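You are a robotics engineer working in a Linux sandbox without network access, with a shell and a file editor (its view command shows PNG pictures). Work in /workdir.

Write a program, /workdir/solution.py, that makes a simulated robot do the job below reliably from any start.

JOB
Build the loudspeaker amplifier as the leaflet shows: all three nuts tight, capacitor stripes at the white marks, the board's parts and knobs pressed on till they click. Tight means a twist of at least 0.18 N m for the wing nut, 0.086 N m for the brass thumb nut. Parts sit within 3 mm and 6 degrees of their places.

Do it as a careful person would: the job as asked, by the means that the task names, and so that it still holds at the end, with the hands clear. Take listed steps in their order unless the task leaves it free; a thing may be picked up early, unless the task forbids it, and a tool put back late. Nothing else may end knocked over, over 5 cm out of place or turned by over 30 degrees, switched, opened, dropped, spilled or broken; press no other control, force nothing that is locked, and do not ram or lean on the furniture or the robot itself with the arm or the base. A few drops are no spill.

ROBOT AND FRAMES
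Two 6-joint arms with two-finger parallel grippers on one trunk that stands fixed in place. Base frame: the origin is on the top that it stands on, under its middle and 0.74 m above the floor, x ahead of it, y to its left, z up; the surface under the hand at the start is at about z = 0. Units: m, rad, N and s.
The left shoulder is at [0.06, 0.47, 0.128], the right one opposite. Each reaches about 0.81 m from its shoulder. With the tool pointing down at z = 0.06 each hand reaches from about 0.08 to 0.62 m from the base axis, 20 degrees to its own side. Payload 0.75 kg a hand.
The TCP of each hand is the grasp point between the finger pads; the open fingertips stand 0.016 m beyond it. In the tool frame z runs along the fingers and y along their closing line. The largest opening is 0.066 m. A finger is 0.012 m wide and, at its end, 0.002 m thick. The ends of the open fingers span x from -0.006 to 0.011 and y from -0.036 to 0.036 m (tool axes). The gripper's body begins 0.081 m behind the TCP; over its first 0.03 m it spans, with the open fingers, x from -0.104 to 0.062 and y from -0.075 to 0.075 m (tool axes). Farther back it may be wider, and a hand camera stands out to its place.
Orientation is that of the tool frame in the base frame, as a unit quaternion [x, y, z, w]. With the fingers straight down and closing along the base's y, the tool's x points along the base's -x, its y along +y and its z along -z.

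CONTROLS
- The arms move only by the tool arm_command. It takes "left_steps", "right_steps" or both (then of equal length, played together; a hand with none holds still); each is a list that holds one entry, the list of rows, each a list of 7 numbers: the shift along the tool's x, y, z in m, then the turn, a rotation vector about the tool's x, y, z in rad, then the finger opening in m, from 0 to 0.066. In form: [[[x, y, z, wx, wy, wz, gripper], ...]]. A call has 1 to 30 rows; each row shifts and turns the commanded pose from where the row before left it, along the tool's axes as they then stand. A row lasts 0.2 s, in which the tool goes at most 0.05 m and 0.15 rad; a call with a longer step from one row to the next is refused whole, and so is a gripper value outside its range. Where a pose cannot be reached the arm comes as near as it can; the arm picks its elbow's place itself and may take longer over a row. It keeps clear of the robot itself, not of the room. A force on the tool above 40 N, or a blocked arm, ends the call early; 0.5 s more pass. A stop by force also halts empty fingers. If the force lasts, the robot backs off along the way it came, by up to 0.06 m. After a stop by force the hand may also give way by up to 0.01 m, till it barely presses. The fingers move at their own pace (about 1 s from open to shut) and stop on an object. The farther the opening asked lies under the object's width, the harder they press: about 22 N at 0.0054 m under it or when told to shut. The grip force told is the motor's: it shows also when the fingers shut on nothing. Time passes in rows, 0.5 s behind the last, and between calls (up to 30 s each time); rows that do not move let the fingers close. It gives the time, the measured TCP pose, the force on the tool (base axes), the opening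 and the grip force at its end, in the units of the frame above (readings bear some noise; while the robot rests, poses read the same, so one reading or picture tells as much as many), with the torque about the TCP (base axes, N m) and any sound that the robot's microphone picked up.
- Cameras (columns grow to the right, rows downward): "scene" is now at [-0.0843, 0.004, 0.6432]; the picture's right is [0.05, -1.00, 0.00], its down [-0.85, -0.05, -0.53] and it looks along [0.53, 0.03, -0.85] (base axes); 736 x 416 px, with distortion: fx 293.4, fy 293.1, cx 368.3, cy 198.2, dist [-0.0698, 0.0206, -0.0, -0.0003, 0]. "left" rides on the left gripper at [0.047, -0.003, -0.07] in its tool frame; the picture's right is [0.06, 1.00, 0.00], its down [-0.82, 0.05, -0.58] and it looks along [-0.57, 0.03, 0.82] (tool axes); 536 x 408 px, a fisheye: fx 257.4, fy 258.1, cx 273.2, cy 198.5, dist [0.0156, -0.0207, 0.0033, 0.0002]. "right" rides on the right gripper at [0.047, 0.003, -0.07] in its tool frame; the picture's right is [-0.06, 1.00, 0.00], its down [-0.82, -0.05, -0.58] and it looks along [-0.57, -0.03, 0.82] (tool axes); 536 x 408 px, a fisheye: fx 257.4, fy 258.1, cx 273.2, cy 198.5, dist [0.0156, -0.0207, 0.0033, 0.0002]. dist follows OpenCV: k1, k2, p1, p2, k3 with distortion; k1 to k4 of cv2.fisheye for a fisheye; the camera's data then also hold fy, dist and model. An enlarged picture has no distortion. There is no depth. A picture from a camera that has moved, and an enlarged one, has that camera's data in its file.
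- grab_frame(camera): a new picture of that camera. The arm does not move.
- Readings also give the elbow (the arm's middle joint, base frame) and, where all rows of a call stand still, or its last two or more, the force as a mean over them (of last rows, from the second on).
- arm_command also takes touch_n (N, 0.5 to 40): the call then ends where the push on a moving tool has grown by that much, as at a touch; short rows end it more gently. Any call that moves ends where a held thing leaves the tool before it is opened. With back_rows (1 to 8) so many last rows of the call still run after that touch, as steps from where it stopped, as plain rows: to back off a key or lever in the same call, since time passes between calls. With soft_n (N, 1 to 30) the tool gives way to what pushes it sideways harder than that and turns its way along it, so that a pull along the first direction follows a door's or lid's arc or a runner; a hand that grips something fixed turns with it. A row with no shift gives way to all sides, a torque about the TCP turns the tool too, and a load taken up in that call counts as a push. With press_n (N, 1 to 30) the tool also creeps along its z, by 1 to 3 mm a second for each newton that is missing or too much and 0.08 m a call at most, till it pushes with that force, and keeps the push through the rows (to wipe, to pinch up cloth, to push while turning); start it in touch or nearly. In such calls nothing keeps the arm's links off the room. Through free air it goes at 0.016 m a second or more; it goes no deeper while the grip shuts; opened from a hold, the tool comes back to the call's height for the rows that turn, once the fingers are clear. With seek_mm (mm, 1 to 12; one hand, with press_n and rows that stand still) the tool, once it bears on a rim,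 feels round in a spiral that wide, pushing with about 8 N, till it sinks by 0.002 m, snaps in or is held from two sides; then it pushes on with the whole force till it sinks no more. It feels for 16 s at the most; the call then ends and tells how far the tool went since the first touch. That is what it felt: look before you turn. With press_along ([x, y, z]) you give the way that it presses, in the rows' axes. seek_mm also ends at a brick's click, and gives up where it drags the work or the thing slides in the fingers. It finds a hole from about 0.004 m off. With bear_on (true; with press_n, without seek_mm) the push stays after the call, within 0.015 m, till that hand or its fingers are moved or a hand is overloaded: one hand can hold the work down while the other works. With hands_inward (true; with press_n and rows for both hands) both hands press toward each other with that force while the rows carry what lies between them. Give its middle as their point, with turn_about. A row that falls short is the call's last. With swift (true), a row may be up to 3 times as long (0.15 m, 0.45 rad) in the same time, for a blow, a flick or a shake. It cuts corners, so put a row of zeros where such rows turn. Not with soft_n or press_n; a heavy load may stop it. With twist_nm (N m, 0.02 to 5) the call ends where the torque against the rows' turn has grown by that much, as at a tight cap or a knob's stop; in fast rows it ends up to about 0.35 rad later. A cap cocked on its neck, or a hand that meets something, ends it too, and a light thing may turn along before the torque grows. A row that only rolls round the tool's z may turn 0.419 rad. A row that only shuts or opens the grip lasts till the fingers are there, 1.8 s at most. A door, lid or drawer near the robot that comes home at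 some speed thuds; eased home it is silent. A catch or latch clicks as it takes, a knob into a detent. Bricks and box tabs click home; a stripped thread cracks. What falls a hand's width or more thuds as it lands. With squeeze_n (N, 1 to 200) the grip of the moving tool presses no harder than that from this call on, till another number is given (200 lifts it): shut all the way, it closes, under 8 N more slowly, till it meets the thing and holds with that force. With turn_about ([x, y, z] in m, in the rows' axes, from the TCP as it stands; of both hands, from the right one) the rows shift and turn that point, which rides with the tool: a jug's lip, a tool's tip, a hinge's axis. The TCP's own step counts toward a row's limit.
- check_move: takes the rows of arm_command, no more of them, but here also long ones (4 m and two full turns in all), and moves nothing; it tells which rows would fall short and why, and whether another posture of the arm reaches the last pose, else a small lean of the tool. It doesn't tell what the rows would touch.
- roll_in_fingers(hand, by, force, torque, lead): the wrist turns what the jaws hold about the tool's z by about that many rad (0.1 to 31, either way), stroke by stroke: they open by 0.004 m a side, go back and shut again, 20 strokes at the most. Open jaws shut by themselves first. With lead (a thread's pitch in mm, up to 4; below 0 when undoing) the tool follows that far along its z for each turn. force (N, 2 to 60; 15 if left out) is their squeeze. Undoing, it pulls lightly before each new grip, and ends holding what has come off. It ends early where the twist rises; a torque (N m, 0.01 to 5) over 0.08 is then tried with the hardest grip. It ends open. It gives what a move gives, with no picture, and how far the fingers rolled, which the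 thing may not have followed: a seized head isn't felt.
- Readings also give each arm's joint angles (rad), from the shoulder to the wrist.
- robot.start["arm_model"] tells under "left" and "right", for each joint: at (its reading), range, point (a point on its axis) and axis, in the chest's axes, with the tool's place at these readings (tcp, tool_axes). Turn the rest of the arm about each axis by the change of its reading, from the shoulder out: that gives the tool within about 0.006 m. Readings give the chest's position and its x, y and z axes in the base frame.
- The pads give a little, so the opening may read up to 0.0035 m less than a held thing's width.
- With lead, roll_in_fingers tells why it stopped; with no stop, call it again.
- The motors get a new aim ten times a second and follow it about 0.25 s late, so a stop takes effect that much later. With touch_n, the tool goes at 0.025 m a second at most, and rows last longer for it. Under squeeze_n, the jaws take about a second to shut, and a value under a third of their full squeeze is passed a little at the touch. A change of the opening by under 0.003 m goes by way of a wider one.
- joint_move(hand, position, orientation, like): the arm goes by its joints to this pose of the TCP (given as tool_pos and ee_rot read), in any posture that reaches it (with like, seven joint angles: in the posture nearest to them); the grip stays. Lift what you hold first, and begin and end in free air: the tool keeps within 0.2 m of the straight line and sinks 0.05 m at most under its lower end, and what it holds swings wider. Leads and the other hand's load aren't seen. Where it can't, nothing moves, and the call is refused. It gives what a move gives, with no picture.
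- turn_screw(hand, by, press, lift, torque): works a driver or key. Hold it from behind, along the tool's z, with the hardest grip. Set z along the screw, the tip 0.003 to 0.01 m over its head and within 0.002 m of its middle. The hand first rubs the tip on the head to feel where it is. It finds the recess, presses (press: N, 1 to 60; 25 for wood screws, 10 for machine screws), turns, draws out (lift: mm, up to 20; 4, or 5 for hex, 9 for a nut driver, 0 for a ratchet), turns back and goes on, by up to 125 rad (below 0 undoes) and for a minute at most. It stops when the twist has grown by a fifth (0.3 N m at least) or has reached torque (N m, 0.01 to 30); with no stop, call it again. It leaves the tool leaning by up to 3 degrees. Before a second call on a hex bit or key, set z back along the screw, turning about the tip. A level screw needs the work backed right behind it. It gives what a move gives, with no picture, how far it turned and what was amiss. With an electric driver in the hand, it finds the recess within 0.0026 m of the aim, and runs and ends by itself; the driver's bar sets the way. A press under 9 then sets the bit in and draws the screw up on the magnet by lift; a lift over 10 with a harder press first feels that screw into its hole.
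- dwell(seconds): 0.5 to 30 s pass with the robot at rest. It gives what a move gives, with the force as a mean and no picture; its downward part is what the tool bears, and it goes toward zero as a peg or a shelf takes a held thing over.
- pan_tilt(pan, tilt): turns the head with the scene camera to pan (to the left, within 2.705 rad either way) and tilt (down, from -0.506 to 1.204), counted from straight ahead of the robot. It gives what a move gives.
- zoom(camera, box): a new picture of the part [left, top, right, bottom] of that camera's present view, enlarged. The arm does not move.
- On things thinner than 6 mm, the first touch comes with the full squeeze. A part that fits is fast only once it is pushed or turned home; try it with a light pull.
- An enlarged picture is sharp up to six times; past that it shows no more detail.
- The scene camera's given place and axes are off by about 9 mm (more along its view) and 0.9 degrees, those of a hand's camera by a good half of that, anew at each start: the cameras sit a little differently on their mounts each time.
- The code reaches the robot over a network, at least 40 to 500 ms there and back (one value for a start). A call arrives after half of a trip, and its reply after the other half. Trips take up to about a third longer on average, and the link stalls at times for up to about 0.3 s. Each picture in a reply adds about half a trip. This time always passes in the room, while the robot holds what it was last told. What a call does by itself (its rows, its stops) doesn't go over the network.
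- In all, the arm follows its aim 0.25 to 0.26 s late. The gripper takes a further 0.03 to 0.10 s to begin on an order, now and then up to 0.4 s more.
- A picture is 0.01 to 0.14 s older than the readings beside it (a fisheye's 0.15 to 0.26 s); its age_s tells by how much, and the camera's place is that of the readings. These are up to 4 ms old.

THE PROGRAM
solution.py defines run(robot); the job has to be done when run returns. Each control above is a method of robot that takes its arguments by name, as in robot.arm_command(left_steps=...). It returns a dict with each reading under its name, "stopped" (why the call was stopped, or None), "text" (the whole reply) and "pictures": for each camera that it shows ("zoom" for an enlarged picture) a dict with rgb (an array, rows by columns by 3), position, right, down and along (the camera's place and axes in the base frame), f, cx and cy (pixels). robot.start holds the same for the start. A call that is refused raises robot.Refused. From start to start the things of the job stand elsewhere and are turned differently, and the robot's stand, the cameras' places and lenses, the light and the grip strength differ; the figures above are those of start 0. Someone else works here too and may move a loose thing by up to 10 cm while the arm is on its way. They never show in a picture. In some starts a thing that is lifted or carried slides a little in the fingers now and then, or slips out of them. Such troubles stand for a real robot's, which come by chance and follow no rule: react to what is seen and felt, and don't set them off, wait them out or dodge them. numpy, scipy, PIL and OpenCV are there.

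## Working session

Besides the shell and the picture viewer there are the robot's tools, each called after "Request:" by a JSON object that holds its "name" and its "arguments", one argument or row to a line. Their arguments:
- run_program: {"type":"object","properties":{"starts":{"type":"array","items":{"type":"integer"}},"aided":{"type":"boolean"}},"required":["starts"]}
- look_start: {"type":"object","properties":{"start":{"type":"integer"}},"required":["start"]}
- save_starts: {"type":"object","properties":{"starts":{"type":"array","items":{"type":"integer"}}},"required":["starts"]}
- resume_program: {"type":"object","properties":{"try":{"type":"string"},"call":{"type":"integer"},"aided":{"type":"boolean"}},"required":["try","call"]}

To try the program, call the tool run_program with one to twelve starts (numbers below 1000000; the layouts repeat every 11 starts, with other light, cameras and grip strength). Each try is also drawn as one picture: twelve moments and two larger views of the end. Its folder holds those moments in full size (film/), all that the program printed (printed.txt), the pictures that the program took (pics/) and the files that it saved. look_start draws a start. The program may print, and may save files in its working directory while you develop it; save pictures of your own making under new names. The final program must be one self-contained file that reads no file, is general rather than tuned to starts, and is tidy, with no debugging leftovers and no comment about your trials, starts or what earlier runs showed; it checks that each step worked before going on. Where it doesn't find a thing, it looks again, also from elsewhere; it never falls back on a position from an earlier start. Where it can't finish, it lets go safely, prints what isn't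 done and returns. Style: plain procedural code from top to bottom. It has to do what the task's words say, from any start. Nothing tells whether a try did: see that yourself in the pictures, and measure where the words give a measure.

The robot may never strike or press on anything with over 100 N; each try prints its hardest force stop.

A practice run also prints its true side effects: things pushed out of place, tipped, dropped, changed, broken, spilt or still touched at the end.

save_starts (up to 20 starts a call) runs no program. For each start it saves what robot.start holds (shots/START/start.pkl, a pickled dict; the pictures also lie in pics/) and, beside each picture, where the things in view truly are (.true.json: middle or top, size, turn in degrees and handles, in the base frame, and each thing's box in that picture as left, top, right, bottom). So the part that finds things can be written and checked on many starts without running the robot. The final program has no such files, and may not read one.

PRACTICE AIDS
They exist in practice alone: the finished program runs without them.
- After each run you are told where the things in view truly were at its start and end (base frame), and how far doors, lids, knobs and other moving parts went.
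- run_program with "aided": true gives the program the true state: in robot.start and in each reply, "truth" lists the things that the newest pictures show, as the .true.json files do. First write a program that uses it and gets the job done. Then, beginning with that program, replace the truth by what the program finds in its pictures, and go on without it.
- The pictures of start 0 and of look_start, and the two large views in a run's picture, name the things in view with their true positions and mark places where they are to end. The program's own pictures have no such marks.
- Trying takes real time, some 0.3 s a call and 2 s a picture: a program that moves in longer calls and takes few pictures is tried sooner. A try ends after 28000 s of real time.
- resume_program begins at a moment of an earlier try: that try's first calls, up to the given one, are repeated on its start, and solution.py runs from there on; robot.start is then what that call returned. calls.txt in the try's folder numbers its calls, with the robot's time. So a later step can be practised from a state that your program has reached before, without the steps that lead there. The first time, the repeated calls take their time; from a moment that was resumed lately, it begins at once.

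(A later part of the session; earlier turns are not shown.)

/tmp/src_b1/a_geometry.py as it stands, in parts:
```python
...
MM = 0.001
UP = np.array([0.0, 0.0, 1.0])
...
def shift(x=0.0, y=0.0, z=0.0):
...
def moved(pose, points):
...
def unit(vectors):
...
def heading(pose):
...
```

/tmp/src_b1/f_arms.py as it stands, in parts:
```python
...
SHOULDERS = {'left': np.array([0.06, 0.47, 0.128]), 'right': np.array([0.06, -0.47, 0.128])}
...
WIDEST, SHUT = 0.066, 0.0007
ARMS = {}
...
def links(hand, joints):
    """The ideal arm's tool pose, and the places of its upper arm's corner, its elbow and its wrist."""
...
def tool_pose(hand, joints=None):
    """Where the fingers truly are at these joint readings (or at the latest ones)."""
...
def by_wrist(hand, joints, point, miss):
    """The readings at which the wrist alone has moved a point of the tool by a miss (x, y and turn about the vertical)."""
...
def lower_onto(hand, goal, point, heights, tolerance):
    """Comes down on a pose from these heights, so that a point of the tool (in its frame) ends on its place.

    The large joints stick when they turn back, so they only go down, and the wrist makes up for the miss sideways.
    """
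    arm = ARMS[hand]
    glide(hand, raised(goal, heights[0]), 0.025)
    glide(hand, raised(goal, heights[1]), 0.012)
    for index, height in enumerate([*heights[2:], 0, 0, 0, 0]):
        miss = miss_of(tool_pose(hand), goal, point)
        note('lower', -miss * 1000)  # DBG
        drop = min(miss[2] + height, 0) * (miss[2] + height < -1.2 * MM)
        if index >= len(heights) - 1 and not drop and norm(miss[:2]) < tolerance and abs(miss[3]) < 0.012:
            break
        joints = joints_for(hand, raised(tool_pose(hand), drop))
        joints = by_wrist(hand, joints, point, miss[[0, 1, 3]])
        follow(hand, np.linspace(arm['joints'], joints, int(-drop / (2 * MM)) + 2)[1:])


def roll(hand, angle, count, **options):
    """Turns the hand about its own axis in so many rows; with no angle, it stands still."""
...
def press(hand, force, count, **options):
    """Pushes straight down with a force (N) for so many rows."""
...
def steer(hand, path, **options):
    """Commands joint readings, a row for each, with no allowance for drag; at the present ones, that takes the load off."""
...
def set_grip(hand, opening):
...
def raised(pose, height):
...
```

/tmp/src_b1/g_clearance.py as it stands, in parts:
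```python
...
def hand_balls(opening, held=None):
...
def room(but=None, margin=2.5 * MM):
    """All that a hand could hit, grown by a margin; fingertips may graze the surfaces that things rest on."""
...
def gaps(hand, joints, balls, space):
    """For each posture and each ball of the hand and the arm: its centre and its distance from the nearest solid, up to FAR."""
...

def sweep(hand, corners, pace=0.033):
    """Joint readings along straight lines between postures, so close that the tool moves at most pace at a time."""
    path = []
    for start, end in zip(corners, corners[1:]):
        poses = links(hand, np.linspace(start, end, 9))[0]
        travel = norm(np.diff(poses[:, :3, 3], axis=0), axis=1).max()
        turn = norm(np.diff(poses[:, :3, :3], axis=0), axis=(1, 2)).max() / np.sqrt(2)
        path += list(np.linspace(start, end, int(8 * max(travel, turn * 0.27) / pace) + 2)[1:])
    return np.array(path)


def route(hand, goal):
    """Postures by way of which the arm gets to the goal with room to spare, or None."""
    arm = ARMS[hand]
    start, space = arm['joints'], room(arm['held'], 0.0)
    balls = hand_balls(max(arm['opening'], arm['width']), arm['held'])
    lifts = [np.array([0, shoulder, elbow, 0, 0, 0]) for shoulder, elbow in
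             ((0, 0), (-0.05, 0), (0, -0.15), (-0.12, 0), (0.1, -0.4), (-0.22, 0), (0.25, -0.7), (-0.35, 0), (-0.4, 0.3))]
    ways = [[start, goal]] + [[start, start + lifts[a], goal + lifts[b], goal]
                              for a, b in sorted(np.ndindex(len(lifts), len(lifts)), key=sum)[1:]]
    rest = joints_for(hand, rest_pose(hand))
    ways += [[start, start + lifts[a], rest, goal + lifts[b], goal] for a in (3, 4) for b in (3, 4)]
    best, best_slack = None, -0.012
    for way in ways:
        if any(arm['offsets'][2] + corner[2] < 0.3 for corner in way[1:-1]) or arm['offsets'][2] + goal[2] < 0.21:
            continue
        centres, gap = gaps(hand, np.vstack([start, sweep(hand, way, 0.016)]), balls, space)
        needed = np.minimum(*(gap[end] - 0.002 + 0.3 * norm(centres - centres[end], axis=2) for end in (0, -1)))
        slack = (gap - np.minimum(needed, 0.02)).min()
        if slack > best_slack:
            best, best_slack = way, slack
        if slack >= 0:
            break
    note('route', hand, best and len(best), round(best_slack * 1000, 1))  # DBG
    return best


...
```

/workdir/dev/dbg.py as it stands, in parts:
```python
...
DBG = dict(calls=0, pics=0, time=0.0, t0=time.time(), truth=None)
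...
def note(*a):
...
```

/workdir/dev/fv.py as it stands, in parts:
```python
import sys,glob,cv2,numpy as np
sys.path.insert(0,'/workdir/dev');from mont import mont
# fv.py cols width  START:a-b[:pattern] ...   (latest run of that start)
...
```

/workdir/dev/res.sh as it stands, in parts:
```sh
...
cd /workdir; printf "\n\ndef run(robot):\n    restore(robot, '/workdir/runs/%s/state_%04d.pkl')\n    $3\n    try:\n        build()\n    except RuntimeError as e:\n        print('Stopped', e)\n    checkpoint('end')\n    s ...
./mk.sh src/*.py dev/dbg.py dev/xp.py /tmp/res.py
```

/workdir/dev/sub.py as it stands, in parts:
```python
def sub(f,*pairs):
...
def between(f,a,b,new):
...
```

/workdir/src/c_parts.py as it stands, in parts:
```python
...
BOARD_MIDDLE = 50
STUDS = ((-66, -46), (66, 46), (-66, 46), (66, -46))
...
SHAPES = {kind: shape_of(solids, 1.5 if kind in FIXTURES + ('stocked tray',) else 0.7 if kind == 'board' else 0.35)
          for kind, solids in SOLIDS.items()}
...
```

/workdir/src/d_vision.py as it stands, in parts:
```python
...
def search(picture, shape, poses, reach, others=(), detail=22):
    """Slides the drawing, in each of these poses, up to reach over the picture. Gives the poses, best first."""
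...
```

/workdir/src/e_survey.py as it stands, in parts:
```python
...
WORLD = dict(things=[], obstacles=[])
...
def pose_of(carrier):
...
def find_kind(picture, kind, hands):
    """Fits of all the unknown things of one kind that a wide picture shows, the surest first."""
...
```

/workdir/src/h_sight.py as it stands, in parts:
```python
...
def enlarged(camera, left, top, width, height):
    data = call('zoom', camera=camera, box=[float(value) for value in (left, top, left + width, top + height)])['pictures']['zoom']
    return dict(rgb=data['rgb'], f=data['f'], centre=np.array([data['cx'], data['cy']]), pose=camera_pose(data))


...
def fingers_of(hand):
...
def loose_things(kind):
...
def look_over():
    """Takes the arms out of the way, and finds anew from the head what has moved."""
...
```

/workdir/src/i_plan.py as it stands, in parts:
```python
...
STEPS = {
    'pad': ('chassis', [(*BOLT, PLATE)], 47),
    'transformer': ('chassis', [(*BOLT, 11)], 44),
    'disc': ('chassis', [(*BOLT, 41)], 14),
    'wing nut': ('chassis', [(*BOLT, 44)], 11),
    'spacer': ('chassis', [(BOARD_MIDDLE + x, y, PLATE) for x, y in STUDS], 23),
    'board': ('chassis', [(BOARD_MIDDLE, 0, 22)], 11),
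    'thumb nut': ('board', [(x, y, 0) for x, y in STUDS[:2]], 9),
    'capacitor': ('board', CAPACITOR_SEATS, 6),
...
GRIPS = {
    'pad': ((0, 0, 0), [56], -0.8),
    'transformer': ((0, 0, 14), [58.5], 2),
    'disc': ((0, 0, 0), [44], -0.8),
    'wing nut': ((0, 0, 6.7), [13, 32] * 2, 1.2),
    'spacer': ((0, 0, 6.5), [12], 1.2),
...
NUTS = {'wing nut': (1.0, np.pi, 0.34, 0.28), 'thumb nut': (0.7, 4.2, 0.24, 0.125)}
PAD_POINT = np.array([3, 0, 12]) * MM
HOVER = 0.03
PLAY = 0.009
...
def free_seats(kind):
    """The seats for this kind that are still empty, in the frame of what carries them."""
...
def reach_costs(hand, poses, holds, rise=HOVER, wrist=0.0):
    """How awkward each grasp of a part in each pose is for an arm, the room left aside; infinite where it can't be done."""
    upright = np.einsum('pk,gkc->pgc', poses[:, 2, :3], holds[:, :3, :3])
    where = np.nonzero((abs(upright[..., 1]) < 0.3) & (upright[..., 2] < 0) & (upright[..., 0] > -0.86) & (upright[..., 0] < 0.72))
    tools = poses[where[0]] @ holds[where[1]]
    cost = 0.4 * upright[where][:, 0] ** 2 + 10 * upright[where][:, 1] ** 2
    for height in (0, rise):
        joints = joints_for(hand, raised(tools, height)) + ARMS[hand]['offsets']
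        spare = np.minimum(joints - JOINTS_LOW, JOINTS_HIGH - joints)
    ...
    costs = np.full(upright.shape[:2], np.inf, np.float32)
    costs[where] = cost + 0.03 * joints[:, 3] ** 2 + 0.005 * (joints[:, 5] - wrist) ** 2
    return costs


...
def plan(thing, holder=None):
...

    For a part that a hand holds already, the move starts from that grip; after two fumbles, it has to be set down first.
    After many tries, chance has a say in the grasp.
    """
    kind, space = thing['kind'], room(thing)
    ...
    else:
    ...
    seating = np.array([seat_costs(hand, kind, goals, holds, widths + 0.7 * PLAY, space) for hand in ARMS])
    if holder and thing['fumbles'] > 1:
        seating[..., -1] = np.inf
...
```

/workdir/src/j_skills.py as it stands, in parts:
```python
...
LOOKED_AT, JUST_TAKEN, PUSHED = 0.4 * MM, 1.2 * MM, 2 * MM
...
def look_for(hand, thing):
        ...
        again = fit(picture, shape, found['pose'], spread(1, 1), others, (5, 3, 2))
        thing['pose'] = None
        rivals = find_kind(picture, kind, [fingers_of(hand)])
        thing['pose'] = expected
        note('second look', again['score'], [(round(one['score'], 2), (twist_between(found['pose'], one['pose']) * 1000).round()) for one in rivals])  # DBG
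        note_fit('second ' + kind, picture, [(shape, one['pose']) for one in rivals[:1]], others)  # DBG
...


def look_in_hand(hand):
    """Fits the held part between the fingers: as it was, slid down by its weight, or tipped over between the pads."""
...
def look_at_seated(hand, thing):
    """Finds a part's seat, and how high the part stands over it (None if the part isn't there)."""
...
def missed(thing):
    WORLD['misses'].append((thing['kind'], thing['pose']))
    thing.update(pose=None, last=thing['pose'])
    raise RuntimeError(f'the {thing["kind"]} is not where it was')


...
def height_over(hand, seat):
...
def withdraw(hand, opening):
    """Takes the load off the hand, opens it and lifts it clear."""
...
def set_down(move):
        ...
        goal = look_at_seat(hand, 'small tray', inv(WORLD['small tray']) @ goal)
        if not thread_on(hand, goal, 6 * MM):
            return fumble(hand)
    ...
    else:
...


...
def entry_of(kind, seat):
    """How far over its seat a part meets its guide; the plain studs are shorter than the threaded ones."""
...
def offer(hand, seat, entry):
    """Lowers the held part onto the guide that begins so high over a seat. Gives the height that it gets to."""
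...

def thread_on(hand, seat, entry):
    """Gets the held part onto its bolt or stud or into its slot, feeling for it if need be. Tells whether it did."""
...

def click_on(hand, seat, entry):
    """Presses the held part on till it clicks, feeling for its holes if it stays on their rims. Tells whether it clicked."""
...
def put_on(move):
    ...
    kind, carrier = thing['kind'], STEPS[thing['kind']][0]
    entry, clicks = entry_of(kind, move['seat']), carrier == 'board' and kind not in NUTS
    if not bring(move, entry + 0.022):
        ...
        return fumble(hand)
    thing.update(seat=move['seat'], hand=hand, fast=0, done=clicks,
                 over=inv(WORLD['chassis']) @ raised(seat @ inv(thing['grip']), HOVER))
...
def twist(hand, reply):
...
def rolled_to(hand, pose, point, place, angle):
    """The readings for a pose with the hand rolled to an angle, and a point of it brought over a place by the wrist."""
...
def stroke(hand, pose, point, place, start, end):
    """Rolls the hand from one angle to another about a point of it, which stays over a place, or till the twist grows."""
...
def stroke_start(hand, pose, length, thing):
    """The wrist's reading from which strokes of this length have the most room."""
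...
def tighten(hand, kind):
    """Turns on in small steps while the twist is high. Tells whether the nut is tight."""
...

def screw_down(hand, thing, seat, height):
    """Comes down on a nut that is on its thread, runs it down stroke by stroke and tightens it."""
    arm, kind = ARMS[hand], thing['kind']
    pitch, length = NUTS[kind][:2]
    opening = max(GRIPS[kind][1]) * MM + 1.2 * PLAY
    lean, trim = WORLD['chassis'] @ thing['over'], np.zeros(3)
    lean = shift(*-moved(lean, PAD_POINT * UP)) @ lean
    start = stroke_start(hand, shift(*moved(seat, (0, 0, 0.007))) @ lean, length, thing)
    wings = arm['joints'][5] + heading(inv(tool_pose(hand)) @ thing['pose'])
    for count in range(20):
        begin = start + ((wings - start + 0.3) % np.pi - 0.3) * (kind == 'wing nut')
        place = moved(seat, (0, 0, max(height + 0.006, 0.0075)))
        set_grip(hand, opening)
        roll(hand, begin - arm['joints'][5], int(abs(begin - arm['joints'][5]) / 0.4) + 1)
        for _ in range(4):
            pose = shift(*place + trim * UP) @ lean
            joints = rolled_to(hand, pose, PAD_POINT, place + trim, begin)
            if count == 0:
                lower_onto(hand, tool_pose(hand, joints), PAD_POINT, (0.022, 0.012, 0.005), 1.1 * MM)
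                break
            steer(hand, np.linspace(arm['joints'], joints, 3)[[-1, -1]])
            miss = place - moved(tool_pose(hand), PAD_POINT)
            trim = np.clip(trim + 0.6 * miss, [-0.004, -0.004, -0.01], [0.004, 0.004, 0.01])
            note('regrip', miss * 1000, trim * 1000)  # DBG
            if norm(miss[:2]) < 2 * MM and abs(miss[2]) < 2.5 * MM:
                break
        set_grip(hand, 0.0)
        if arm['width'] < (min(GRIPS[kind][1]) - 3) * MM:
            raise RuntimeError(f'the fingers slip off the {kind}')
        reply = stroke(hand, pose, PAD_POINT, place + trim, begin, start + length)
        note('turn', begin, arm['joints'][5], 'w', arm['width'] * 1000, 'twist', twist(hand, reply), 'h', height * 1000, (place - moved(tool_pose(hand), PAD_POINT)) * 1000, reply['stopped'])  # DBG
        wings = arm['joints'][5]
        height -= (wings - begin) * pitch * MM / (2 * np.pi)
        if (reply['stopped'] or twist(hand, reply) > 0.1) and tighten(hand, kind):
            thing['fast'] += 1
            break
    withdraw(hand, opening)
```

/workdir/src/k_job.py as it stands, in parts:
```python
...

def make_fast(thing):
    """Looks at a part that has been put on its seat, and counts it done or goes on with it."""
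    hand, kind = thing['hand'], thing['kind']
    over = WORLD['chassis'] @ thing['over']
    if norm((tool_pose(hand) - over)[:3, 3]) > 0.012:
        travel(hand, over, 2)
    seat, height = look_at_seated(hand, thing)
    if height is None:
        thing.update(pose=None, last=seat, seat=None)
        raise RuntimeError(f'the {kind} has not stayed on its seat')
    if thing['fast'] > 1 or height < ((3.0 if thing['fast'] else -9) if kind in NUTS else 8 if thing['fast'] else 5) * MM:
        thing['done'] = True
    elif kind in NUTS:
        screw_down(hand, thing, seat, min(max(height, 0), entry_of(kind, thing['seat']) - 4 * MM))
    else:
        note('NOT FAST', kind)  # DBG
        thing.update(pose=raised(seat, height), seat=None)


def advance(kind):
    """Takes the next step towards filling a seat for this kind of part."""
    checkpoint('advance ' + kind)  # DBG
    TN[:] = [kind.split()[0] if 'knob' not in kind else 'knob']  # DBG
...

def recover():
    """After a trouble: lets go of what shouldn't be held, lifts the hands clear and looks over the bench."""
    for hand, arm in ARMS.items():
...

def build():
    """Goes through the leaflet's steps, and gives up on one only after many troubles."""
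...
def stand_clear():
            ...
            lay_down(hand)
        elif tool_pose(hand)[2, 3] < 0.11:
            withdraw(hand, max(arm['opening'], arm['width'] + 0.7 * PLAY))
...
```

View /workdir/pics/a.png

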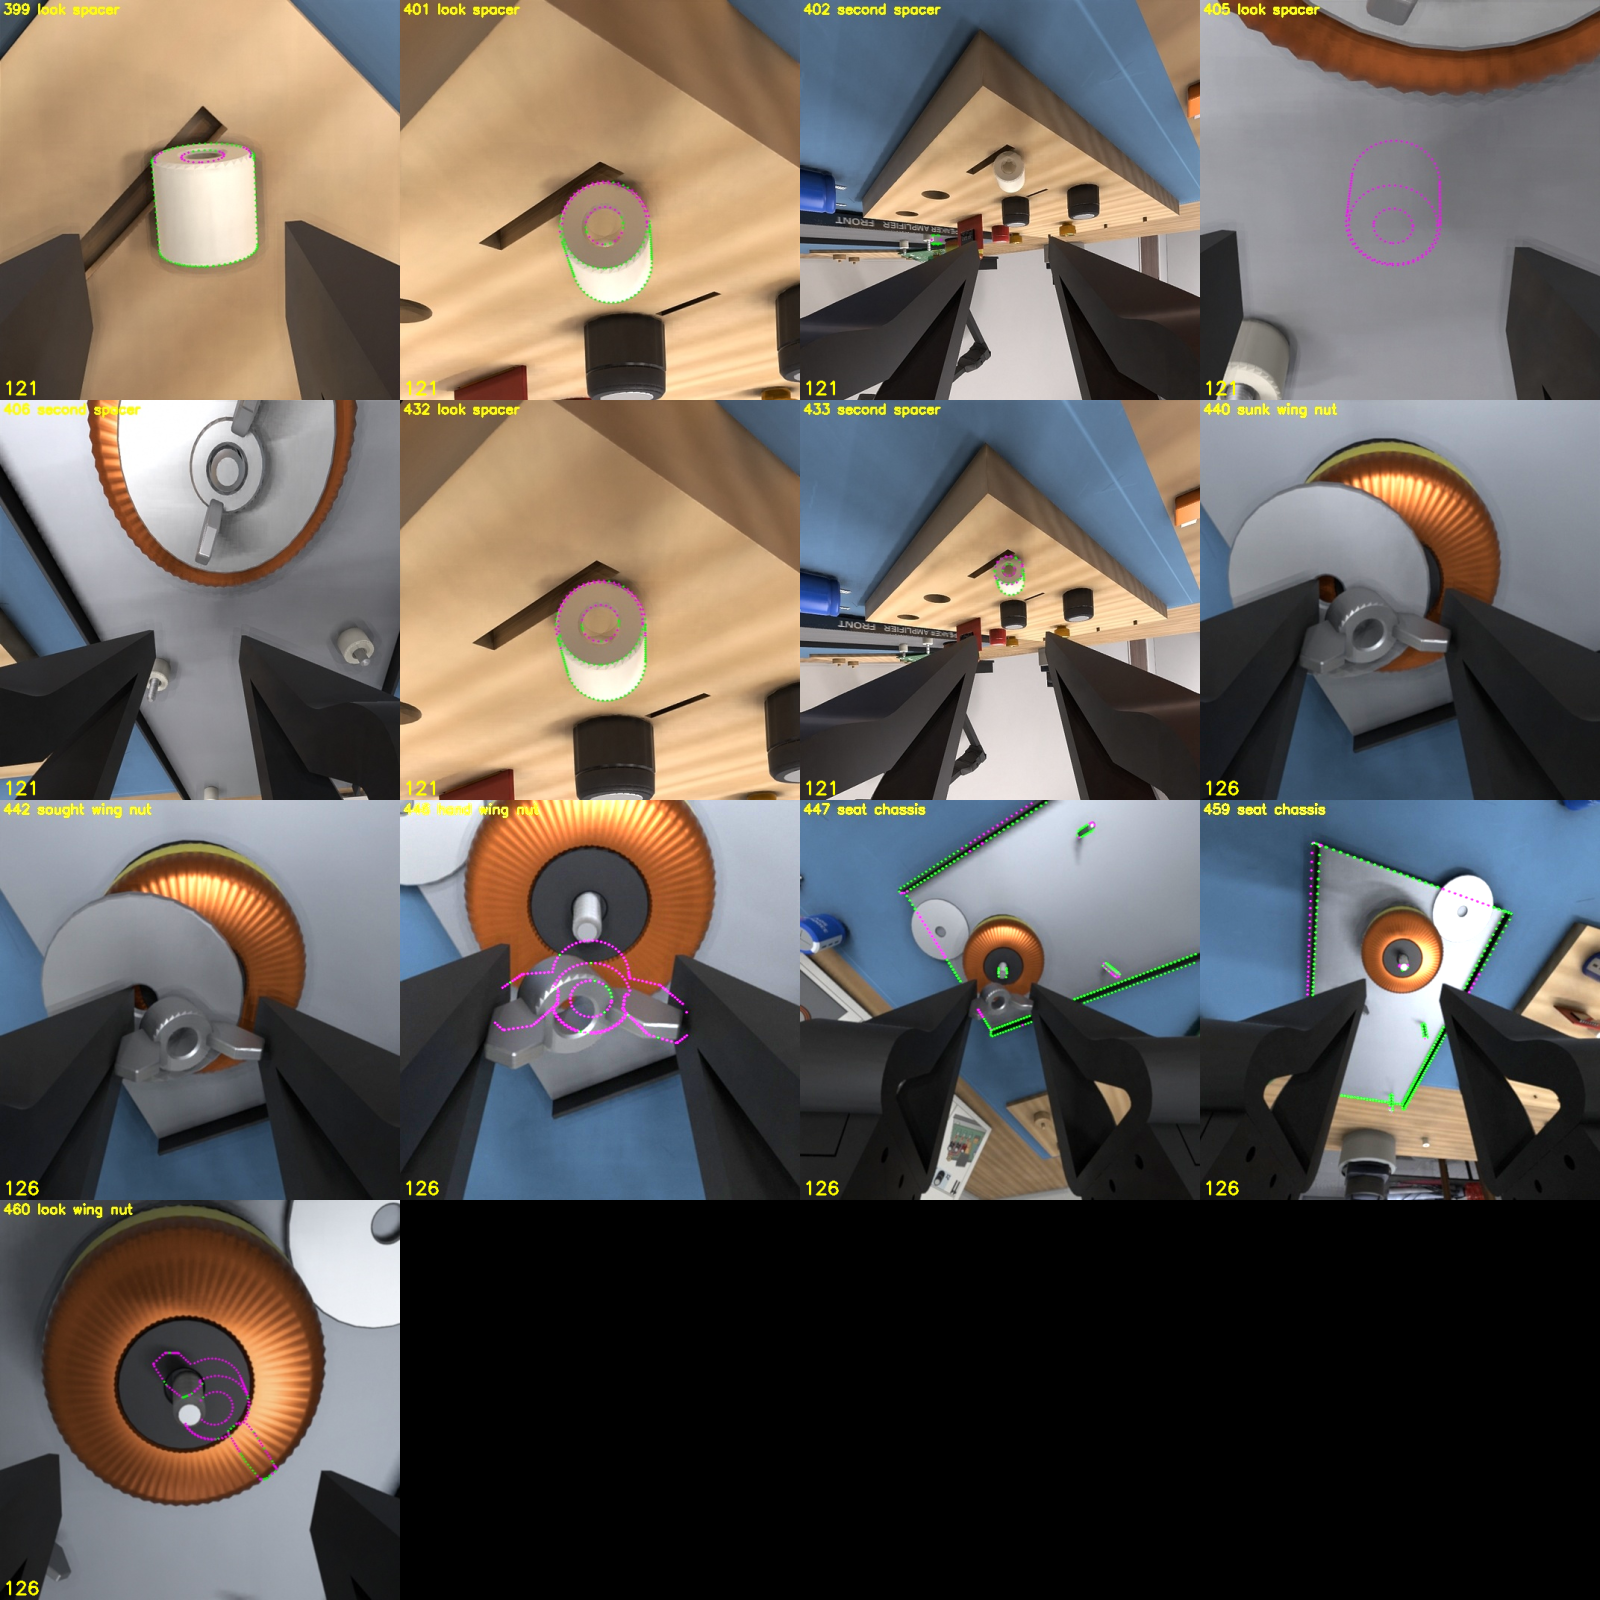

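```bash
cd /workdir && cat > dev/fs1.py <<'E'
import sys,pickle,glob,numpy as np,re,collections
np.set_printoptions(precision=1,suppress=True,linewidth=220)
def readlog(d):
    with open(d+'/log.pkl','rb') as f:
        while True:
            try: yield pickle.load(f)
            except EOFError: return
R=[]
for d in sorted(glob.glob('/workdir/runs/02[12]_start*')):
    prev={}
    for e in readlog(d):
        if e['what']=='call' and e['control']=='arm_command':
            r=e['reply'];A=e['arguments'];h='left' if 'left_steps' in A else 'right'
            q=r[h+'_joint angles'];rows=np.array(A[h+'_steps'][0])
            sp=np.linalg.norm(rows[:,:3],axis=1)
            R.append((int(d[-3:]),e['n'],q[3],prev.get(h,2),np.linalg.norm(r[h+'_ft_force']),sp[:3].max(),sp[-4:].max(),bool(r['stopped'] and 'force' in r['stopped'].lower())))
            prev[h]=q[3]
R=np.array(R,float)
for a,b in ((0,.4),(.4,.5),(.5,.55),(.55,.6),(.6,.65),(.65,.7),(.7,.8),(.8,.9),(.9,1.1),(1.1,3)):
    m=(R[:,2]>=a)&(R[:,2]<b)
    s=(R[:,3]>=a)&(R[:,3]<b)&(R[:,5]>0.02)
    if m.any(): print(a,b,m.sum(),'F pct',np.percentile(R[m,4],[50,90,100]),'stops',int(R[m,7].sum()),'fast starts',s.sum(),'stopped',int(R[s,7].sum()), 'slow stops', int((R[m,7]*(R[m,5]<0.02)).sum()))
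S=collections.defaultdict(list)
for d in sorted(glob.glob('/workdir/runs/022_start*')):
    for l in open(d+'/notes.txt'):
        m=re.search(r'\] look ([a-z ]+) ([0-9.e-]+) ',l)
        if m: S[m[1]].append(float(m[2]))
for k,v in S.items(): print(k,len(v),np.round(np.percentile(v,[0,10,25,50,90])*100))
E
python3 dev/fs1.py
```

```text
0 0.4 9 F pct [13.3 23.6 25.5] stops 0 fast starts 1 stopped 0 slow stops 0
0.4 0.5 11 F pct [20.5 25.6 30.7] stops 0 fast starts 5 stopped 2 slow stops 0
0.5 0.55 15 F pct [15.6 23.5 24.1] stops 0 fast starts 6 stopped 0 slow stops 0
0.55 0.6 27 F pct [22.6 28.3 31.9] stops 1 fast starts 9 stopped 1 slow stops 0
0.6 0.65 79 F pct [14.5 26.5 31.3] stops 3 fast starts 12 stopped 2 slow stops 0
0.65 0.7 183 F pct [14.4 24.8 32.1] stops 1 fast starts 17 stopped 2 slow stops 0
0.7 0.8 657 F pct [10.8 22.2 36.8] stops 6 fast starts 85 stopped 4 slow stops 1
0.8 0.9 833 F pct [ 9.5 21.1 28.6] stops 2 fast starts 87 stopped 0 slow stops 0
0.9 1.1 1379 F pct [ 8.2 18.  30.6] stops 0 fast starts 132 stopped 1 slow stops 0
1.1 3 13211 F pct [ 5.4 12.1 23.8] stops 0 fast starts 1434 stopped 0 slow stops 0
pad 24 [ 0. 23. 73. 78. 86.]
transformer 22 [ 0. 42. 50. 57. 70.]
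disc 25 [ 1. 12. 46. 72. 77.]
wing nut 48 [ 2. 31. 35. 42. 55.]
spacer 87 [ 1. 39. 47. 55. 73.]
board 21 [30. 41. 42. 44. 51.]
thumb nut 97 [ 6. 22. 32. 45. 65.]
capacitor 36 [ 0. 52. 54. 57. 68.]
sink 18 [28. 47. 54. 56. 70.]
card 9 [37. 39. 40. 46. 69.]
fuse 47 [29. 49. 60. 66. 75.]
red knob 9 [50. 51. 54. 56. 58.]
black knob 21 [32. 38. 49. 55. 59.]
```

```bash
cd /workdir && cp -r src src_b2 && cat dev/sub.py && cat > /tmp/e1.py <<'E'
import sys; sys.path.insert(0,'/workdir/dev')
from sub import sub, between
between('src/g_clearance.py','def sweep(','def route(','''def sweep(hand, corners, pace=0.033):
    """Joint readings along straight lines between postures, so close that the tool moves at most pace at a time.

    A nearly straight arm goes slower, as its joints' friction then reads as a great force.
    """
    path = []
    for start, end in zip(corners, corners[1:]):
        shares = np.linspace(0, 1, 9)
        poses = links(hand, start + np.outer(shares, end - start))[0]
        travel = norm(np.diff(poses[:, :3, 3], axis=0), axis=1).max()
        turn = norm(np.diff(poses[:, :3, :3], axis=0), axis=(1, 2)).max() / np.sqrt(2)
        slowness = np.interp(np.linspace(start[2], end[2], 8), (0.65, 1.1), (3.5, 1))
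        rows = np.r_[0, np.cumsum(slowness)] * (max(travel, turn * 0.27) / pace + 1e-9)
        path += list(start + np.outer(np.interp(np.linspace(0, rows[-1], int(rows[-1]) + 2)[1:], rows, shares), end - start))
    return np.array(path)


def is_low(hand):
    """Whether the hand, or what it holds, is close to something."""
    arm = ARMS[hand]
    return gaps(hand, arm['joints'][None], hand_balls(max(arm['width'], 0), arm['held']), room(arm['held'], 0.0))[1].min() < 0.018


''')
sub('src/f_arms.py',"[*heights[2:], 0, 0, 0, 0]","[*heights[2:], *[0] * 6]",
    "joints = by_wrist(hand, joints, point, miss[[0, 1, 3]])","joints = by_wrist(hand, joints, point, 0.8 * miss[[0, 1, 3]])")
sub('src/h_sight.py',"centre=np.array([data['cx'], data['cy']]), pose","centre=np.array([data['cx'], data['cy']]) - 0.5, pose")
sub('src/i_plan.py',"'thumb nut': ('board', [(x, y, 0) for x, y in STUDS[:2]], 9),","'thumb nut': ('chassis', [(BOARD_MIDDLE + x, y, 22.6) for x, y in STUDS[:2]], 9.2),",
    "    costs[where] = cost + 0.03 * joints[:, 3] ** 2 + 0.005 * (joints[:, 5] - wrist) ** 2",
    "    costs[where] = cost + 0.03 * joints[:, 3] ** 2 + 0.005 * (joints[:, 5] - wrist) ** 2 + 3 * np.maximum(0.9 - joints[:, 2], 0) ** 2",
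    "after two fumbles, it has to be set down first","after many fumbles, it has to be set down first",
    "if holder and thing['fumbles'] > 1:","if holder and thing['fumbles'] > (1 if STEPS[kind][0] == 'board' else len(OFFERS)):",
    "PAD_POINT = np","# Where the first offers of a part to a bolt or stud aim (mm outwards, and sideways): a blocked arm drifts outwards.\nOFFERS = ((-0.6, 0), (-0.6, 0), (-0.6, 1), (-0.6, -1))\nPAD_POINT = np")
E
python3 /tmp/e1.py; grep -n "cx\b\|'cx'" src/*.py | cut -c1-150; cat dev/sd4.py | head -50
```

```text
def sub(f,*pairs):
    s=open(f).read()
    for a,b in zip(pairs[::2],pairs[1::2]):
        assert s.count(a)==1,(f,a[:60],s.count(a))
        s=s.replace(a,b)
    open(f,'w').write(s)
def between(f,a,b,new):
    s=open(f).read();i=s.index(a);j=s.index(b,i+1) if b else len(s)
    open(f,'w').write(s[:i]+new+s[j:])
src/e_survey.py:123:    for cx, cy, radius in ((0, 0, 0.055), (0.05, 0.47, 0.105), (0.05, -0.47, 0.105)):
src/e_survey.py:124:        inside &= np.hypot(x - cx, y - cy) > radius
src/h_sight.py:12:    return dict(rgb=data['rgb'], f=data['f'], centre=np.array([data['cx'], data['cy']]) - 0.5, pose=camera_pose(data))
src/h_sight.py:19:    matrix = np.array([[lens['f'], 0, lens['cx']], [0, lens['fy'], lens['cy']], [0, 0, 1]])
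src/h_sight.py:41:    low, high = lens['cx'] - np.array([170, 170 + lens['cx'] - lens['cy']]), np.array([lens['cx'] + 170, lens['cy'] + 150])
src/h_sight.py:44:        spots = [lens['cx'], lens['cy']] + unit(seen[:, :2]) * lens['f'] * np.arctan2(norm(seen[:, :2], axis=1), seen[:, 2])[:, None
exec(open('dev/fake.py').read())
ims=[];np.set_printoptions(precision=1)
for s in sys.argv[1:]:
    L=readlog('022_start'+s); N=open(glob.glob('runs/022_start'+s)[0]+'/notes.txt').read().split('\n')
    offs=[(int(l[1:].split()[0]),l) for l in N if '] sunk' in l]
    P=[e for e in L if e['what']=='picture'];k=0
    for i,e in enumerate(P[:-1]):
        w,a=e['state'];h=e['tag'];held=a[h]['held']
        if not held or held['kind']!='thumb nut' or P[i+1]['n']!=e['n']+1 or not [l for n,l in offs if 0<n-e['n']<14]: continue
        k+=1
        if k>3: break
        pic=usepic(P[i+1]); globals()['hand_picture']=lambda *a,**k:pic
        st=min([shift(x*MM,y*MM) for x,y in STUDS[:2]],key=lambda t:norm((pose_of('board')@t-tool_pose(h))[:2,3]))
        seat=look_at_seat(h,'board',st); chs=look_at_seat(h,'chassis',shift(0.05,0,0.022)@st); sc=NOTES[-1][3:5]
        pic=usepic(e);T=tool_pose(h)
        print(s,e['n'],h[0],'e%.2f n%d'%sc,((chs-seat)[:3,3]@T[:3,:3])*1000)
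        c=pixels(pic,moved(seat,(0,0,0.003))).astype(int);im=cv2.resize(pic['rgb'][:,:,::-1],None,fx=2,fy=2,interpolation=cv2.INTER_CUBIC);im=np.clip(im*1.3,0,255).astype('u1')
        for X,col in ((seat,(0,0,255)),(chs,(255,0,0))): cv2.drawMarker(im,tuple((pixels(pic,moved(X,(0,0,0.0092)))*2+0.5).round().astype(int).tolist()),col,0,14,1)
        im=cv2.copyMakeBorder(im,300,300,300,300,0)[max(c[1],-60)*2+150:max(c[1],-60)*2+450,c[0]*2+150:c[0]*2+450].copy();cv2.putText(im,'%s %d'%(s,e['n']),(4,18),0,0.6,(0,255,255),2);ims.append(im)
show(ims,6,1800)
```

```bash
cd /workdir && cat > /tmp/e2.py <<'E'
import sys; sys.path.insert(0,'/workdir/dev')
from sub import sub, between
J='src/j_skills.py'
between(J,'def thread_on(','def click_on(','''def thread_on(hand, seat, entry, offers=OFFERS):
    """Offers the held part to its bolt, stud or slot, and feels for it once the plain offers are used up. Tells whether it is on."""
    held = ARMS[hand]['held']
    outward, sideways = np.array([*offers, (-1.5, 0)][min(held['fumbles'], len(offers))]) * MM
    away = unit((seat[:3, 3] - SHOULDERS[hand]) * [1, 1, 0])
    height = offer(hand, shift(*outward * away + sideways * np.cross(UP, away)) @ seat, entry)
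    if height > entry - 2.5 * MM and held['fumbles'] >= len(offers):
        press(hand, 5, 3, seek_mm=3)
        note('sought', (inv(seat) @ tool_pose(hand) @ held['grip'])[:3, 3] * 1000)  # DBG
        if height_over(hand, seat) < entry - 2.5 * MM and offers:
            held['doubt'] = PUSHED
            look_in_hand(hand)
    place = inv(seat) @ tool_pose(hand) @ held['grip']
    return place[2, 3] < entry - 2.5 * MM and place[2, 2] > 0.95 and norm(place[:2, 3]) < max(4.5 * MM, 0.3 * SHAPES[held['kind']]['size'])


''')
sub(J,"if not thread_on(hand, goal, 6 * MM):","if not thread_on(hand, goal, 6 * MM, ()):",
 "entry, clicks = entry_of(kind, move['seat']), carrier == 'board' and kind not in NUTS","entry, clicks = entry_of(kind, move['seat']), carrier == 'board'",
 "thing.update(seat=move['seat'], hand=hand, fast=0, done=clicks,","thing.update(seat=move['seat'], hand=hand, fast=0, felt=True, done=clicks,",
 "    thing.update(pose=None, last=thing['pose'])\n    raise RuntimeError(f'the {thing[\"kind\"]} is not where it was')","    thing['pose'] = None\n    raise RuntimeError(f'the {thing[\"kind\"]} is not where it was')",
 """        rivals = find_kind(picture, kind, [fingers_of(hand)])
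        thing['pose'] = expected
""","""        reach = 0.015 if again['score'] > 0.25 else 0.11
        rivals = find_kind(picture, kind, [fingers_of(hand)], moved(expected, shape['centre']), reach + shape['size'])
        thing['pose'] = expected
""")
between(J,'def screw_down(',None,'''def screw_down(hand, thing, seat, height):
    """Comes down on a nut that is on its thread, runs it down stroke by stroke and tightens it."""
    arm, kind = ARMS[hand], thing['kind']
    pitch, length = NUTS[kind][:2]
    opening = max(GRIPS[kind][1]) * MM + 1.2 * PLAY
    lean, trim = WORLD['chassis'] @ thing['over'], np.zeros(3)
    lean = shift(*-moved(lean, PAD_POINT * UP)) @ lean
    start = stroke_start(hand, shift(*moved(seat, (0, 0, 0.007))) @ lean, length, thing)
    wings = arm['joints'][5] + heading(inv(tool_pose(hand)) @ thing['pose'])
    for count in range(20):
        begin = start + ((wings - start + 0.3) % np.pi - 0.3) * (kind == 'wing nut')
        place = moved(seat, (0, 0, max(height + 0.006, 0.0075)))
        pose = shift(*place + trim * UP) @ lean
        set_grip(hand, opening)
        if count == 0:
            roll(hand, begin - arm['joints'][5], int(abs(begin - arm['joints'][5]) / 0.4) + 1)
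            lower_onto(hand, tool_pose(hand, rolled_to(hand, pose, PAD_POINT, place, begin)), PAD_POINT, (0.022, 0.012, 0.005), 1.1 * MM)
        else:
            stroke(hand, pose, PAD_POINT, place + trim, arm['joints'][5], begin)
        for _ in range(4 if count else 0):
            miss = place - moved(tool_pose(hand), PAD_POINT)
            note('regrip', miss * 1000, trim * 1000, (begin - arm['joints'][5]) * 1000)  # DBG
            if norm(miss[:2]) < 2 * MM and abs(miss[2]) < 2.5 * MM and abs(begin - arm['joints'][5]) < 0.1:
                break
            trim = np.clip(trim + 0.6 * miss, [-0.004, -0.004, -0.01], [0.004, 0.004, 0.01])
            pose = shift(*place + trim * UP) @ lean
            steer(hand, [rolled_to(hand, pose, PAD_POINT, place + trim, begin)] * 2)
        set_grip(hand, 0.0)
        thing['felt'] = arm['width'] > (min(GRIPS[kind][1]) - 3) * MM
        if not thing['felt']:
            raise RuntimeError(f'the fingers slip off the {kind}')
        reply = stroke(hand, pose, PAD_POINT, place + trim, begin, start + length)
        note('turn', begin, arm['joints'][5], 'w', arm['width'] * 1000, 'twist', twist(hand, reply), 'h', height * 1000, (place - moved(tool_pose(hand), PAD_POINT)) * 1000, reply['stopped'])  # DBG
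        wings = arm['joints'][5]
        height -= (wings - begin) * pitch * MM / (2 * np.pi)
        seat = shift(*0.5 * (moved(tool_pose(hand), PAD_POINT) - place)[:2]) @ seat
        if (reply['stopped'] or twist(hand, reply) > 0.1) and tighten(hand, kind):
            thing['fast'] += 1
            break
    withdraw(hand, opening)
''')
K='src/k_job.py'
between(K,'def make_fast(','def advance(','''def make_fast(thing):
    """Looks at a part that has been put on its seat, and counts it done or goes on with it. A nut that isn't seen is felt for."""
    hand, kind = thing['hand'], thing['kind']
    over = WORLD['chassis'] @ thing['over']
    if norm((tool_pose(hand) - over)[:3, 3]) > 0.012:
        travel(hand, over, 2)
    seat, height = look_at_seated(hand, thing)
    if height is None and kind in NUTS and thing['felt']:
        height = 3 * MM
    if height is None:
        thing.update(pose=None, last=seat, seat=None)
        raise RuntimeError(f'the {kind} has not stayed on its seat')
    if thing['fast'] > 1 or height < ((3 if thing['fast'] else -9) if kind in NUTS else 8 if thing['fast'] else 5) * MM:
        thing['done'] = True
    elif kind in NUTS:
        screw_down(hand, thing, seat, min(max(height, 0), entry_of(kind, thing['seat']) - 4 * MM))
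    else:
        note('NOT FAST', kind)  # DBG
        thing.update(pose=raised(seat, height), seat=None)


''')
between(K,'def recover(','def build(','''def recover(kind):
    """After a trouble: lets go of what shouldn't be held, lifts the hands clear, looks over the bench and sees what is on a seat."""
    for hand, arm in ARMS.items():
        thing = arm['held']
        if thing:
            set_grip(hand, arm['opening'])
        if thing and (arm['width'] < SHUT or thing['seat'] is not None):
            arm['held'], thing['last'] = None, tool_pose(hand)
            thing['pose'] = None if thing['seat'] is None else pose_of(STEPS[thing['kind']][0]) @ thing['seat']
        if is_low(hand):
            withdraw(hand, 0.0 if arm['held'] else max(arm['opening'], arm['width'] + 0.7 * PLAY))
    look_over()
    for thing in loose_things(kind) if STEPS[kind][0] == 'chassis' else []:
        for seat in free_seats(kind) if thing['pose'] is not None else []:
            place = inv(WORLD['chassis'] @ seat) @ thing['pose']
            if norm(place[:2, 3]) < 4 * MM and abs(place[2, 2]) > 0.95 and kind in NUTS and 'over' in thing:
                thing.update(seat=seat, felt=True)
            elif norm(place[:3, 3]) < 4 * MM and place[2, 2] > 0.95 and kind not in NUTS:
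                thing.update(pose=WORLD['chassis'] @ seat, seat=seat, done=True)


''')
sub(K,"                    recover()","                    recover(kind)","thing.update(pose=None, last=thing['pose'])\n        raise","thing['pose'] = None\n        raise",
 "elif tool_pose(hand)[2, 3] < 0.11:","elif is_low(hand):")
sub('dev/dbg.py',"    recover()\n","    recover(kind)\n")
E
python3 /tmp/e2.py; cat dev/lab.py | head -60; cat dev/fake.py; cat dev/sc1.py; cat mk.sh
```

```text
import sys,os,time,pickle,glob
sys.path.insert(0,'/workdir/dev')
for _f in sorted(glob.glob('/workdir/src/*.py')): exec(compile(open(_f).read(),_f,'exec'))
exec(open('/workdir/dev/load.py').read())
from mont import mont
np.set_printoptions(precision=3,suppress=True,linewidth=170)
def topic(p,gain=(1,1,1)):
    return dict(rgb=p['rgb'],f=p['f'],centre=np.array([p['cx'],p['cy']]),pose=frame(np.array([p['right'],p['down'],p['along']]).T@np.eye(3),p['position']),gain=np.array(gain,'f')/255)
def ortho(p):
    u,_,v=np.linalg.svd(p['pose'][:3,:3]);p['pose'][:3,:3]=u@v;return p
def draw(pic,things,scale=1,others=(),crop=True,step=3,margin=1.15,size=None):
    E=[outline(pic,s,T,[t for j,t in enumerate(things) if j!=i]+list(others),step) for i,(s,T) in enumerate(things)]
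    im=pic['rgb'][:,:,::-1];o=np.zeros(2,int)
    sp=np.vstack([e['spot'] for e in E])
    if crop and len(sp):
        c=(sp.min(0)+sp.max(0))/2;h=(sp.max(0)-sp.min(0))/2*margin+6
        if size: h[:]=h.max()
        o=np.maximum(c-h,0).astype(int);e=(c+h).astype(int);im=im[o[1]:e[1],o[0]:e[0]]
    if size: scale=size/max(im.shape[:2])
    im=cv2.resize(im,None,fx=scale,fy=scale,interpolation=cv2.INTER_CUBIC if scale>1 else cv2.INTER_AREA)
    for e in E:
        if len(e['spot'])==0: continue
        off,m=match_edges(pic,e,2)
        for s,a,b in zip((e['spot']-o+0.5)*scale-0.5,off,m):
            cv2.circle(im,tuple(int(v) for v in s*8),7,(0,255,0) if abs(a)<1 and b>0.3 else (255,0,255),-1,cv2.LINE_AA,3)
    return im
def show(ims,cols=3,w=1800): mont(ims,'/workdir/pics/a.png',cols,w)
def rdpose(r,h):
    from scipy.spatial.transform import Rotation as Ro
    return frame(Ro.from_quat(r[h+'_ee_rot']).as_matrix(),r[h+'_tool_pos'])

from scipy.spatial import cKDTree
def fitdims(build,par,views,free=None,rounds=(6,4,3,2,2),prior=1.5,verbose=True,step=3):
    """views: dicts pic,pose,belief,others,w,key (views with one key share the pose)"""
    par=dict(par);free=list(par) if free is None else free;p0=dict(par);n=len(free);G={}
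    for i,v in enumerate(views): v.setdefault('exp',v['pose'].copy());G.setdefault(v.get('key',i),[]).append(v)
    mk=lambda p,v:build(p,v) if build.__code__.co_varnames[1:2]==("v",) else build(p)
    for span in rounds:
        cache={};data=[]
        for g in G.values():
            rows=[]
            for v in g:
                ck=v.get('w')
                if ck not in cache: cache[ck]=mk(par,v),[mk(dict(par,**{k:par[k]+1e-5}),v) for k in free]
                sh,D=cache[ck];pic=v['pic']
                e=outline(pic,sh,v['pose'],v.get('others',()),step);v['score']=0
                if len(e['spot'])<8: continue
                off,m=match_edges(pic,e,span);v['score']=np.mean(m/(1+(off/1.2)**4))
                eye=moved(inv(v['pose']),pic['pose'][:3,3])
                def loc(s):
                    l=s['point'];side=s['side'][:,None];away=(eye-l)*[1,1,0];sh_=np.minimum(s['radius'][s['owner'],None]*abs(side)/norm(away,axis=1)[:,None],1)
                    return l+sh_**2*away+side*sh_*np.sqrt(1-sh_**2)*np.cross(UP,away)
                L=loc(sh);idx=cKDTree(L).query(e['local'])[1]
                Jp=edge_slopes(pic,moved(v['pose'],e['local']),e['normal'],v['pose'][:3,3])
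                Jd=np.array([(Jp[:,:3]*((loc(d)[idx]-L[idx])@v['pose'][:3,:3].T)).sum(1)/1e-5 if len(d['point'])==len(L) else 0*off for d in D]).reshape(n,len(off)).T
                rows.append(np.c_[Jp,Jd,off,m])
            if rows: data.append([g,np.vstack(rows),np.zeros(6)])
        d=np.zeros(n)
        for sc in(span,span/2,span/3,span/4):
            A=np.eye(n)/prior**2;b=np.array([p0[k]-par[k] for k in free])/prior**2;keep=[]
exec(open('dev/lab.py').read())
def note_call(*a): pass
def note_picture(*a): pass
def note_fit(*a): pass
def checkpoint(*a): pass
def ideal_arms():
    for hand in SHOULDERS:
        m=frame(np.array([[0.06*(1 if hand=='left' else -1),1,0],[-0.82,0.05*(1 if hand=='left' else -1),-0.58],[-0.57,0.03*(1 if hand=='left' else -1),0.82]]).T,(0.047,0,-0.07));u,_,v=np.linalg.svd(m[:3,:3]);m[:3,:3]=u@v
        ARMS[hand]={'mount':m,'told mount':m,'base':np.eye(4),'offsets':np.zeros(6),'tool':np.eye(4),'way':np.zeros(6),'opening':WIDEST,'width':WIDEST,'held':None,'views':[]}
        ARMS[hand]['joints']=joints_for(hand,rest_pose(hand))
def layouts(S=range(22,33)):
    for s in S:
        WORLD.clear();WORLD.update(pickle.load(open('dev/world_%d.pkl'%s,'rb')));ideal_arms();[t.setdefault('tries',0) for t in WORLD['things']];yield s
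def readlog(run):
    d=sorted(glob.glob('/workdir/runs/%s*'%run))[-1];L=[]
    with open(d+'/log.pkl','rb') as f:
        while True:
            try: L.append(pickle.load(f))
            except EOFError: break
    files=sorted(f for f in glob.glob(d+'/pics/*.png') if not f.split('/')[-1].startswith('000'))
    files=sorted(files,key=lambda f:int(f.split('/')[-1].split('_')[0]));files=files[-max([e.get('pic',0) for e in L]+[1]):]
    for e in L:
        if e['what']=='picture': e['file']=files[e['pic']-1]
    return L
def usepic(e,run=None):
    w,a=e['state'];WORLD.update(w);ARMS.clear();ARMS.update(a)
    return dict(e['picture'],rgb=cv2.imread(e['file'])[:,:,::-1].copy())
exec(open('dev/fake.py').read())
ims=[]
for a in sys.argv[1:]:
    s,n,kind=a.split(':');L=readlog('021_start'+s);e=[e for e in L if e['what']=='scene' and e['n']==int(n)][0]
    e['file']=glob.glob('runs/021_start%s*/fits/%04d_scene.jpg'%(s,int(n)))[0];m=usepic(e);t0=time.time()
    for t in WORLD['things']:
        if t['kind']==kind and not t['done']: t['pose']=None
    WORLD['misses']=[]
    sp=paint_spots(m,kind,things_in_place());F=find_kind(m,kind,[]);print(a,len(sp),NOTES[-1][2],[f['pose'][:3,3].round(3).tolist() for f in F],'%.0fs'%(time.time()-t0))
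    im=np.ascontiguousarray(m['rgb'][:,:,::-1])
    for p in sp: cv2.circle(im,tuple(int(x) for x in p),24,(255,0,255),1)
    for f in F:
        for q in outline(m,SHAPES[kind],f['pose'],[],4)['spot']: cv2.circle(im,tuple(int(x) for x in q),1,(0,255,0),-1)
    c=pixels(m,corners_of(SHAPES['chassis'],WORLD['chassis'],0.02));lo,hi=c.min(0).astype(int),c.max(0).astype(int)
    ims.append(im[max(lo[1],0):hi[1],lo[0]:hi[0]])
show(ims,len(ims),1700)
#!/bin/sh
cd /workdir; cat "$@" > solution.py; python3 -m py_compile solution.py
```

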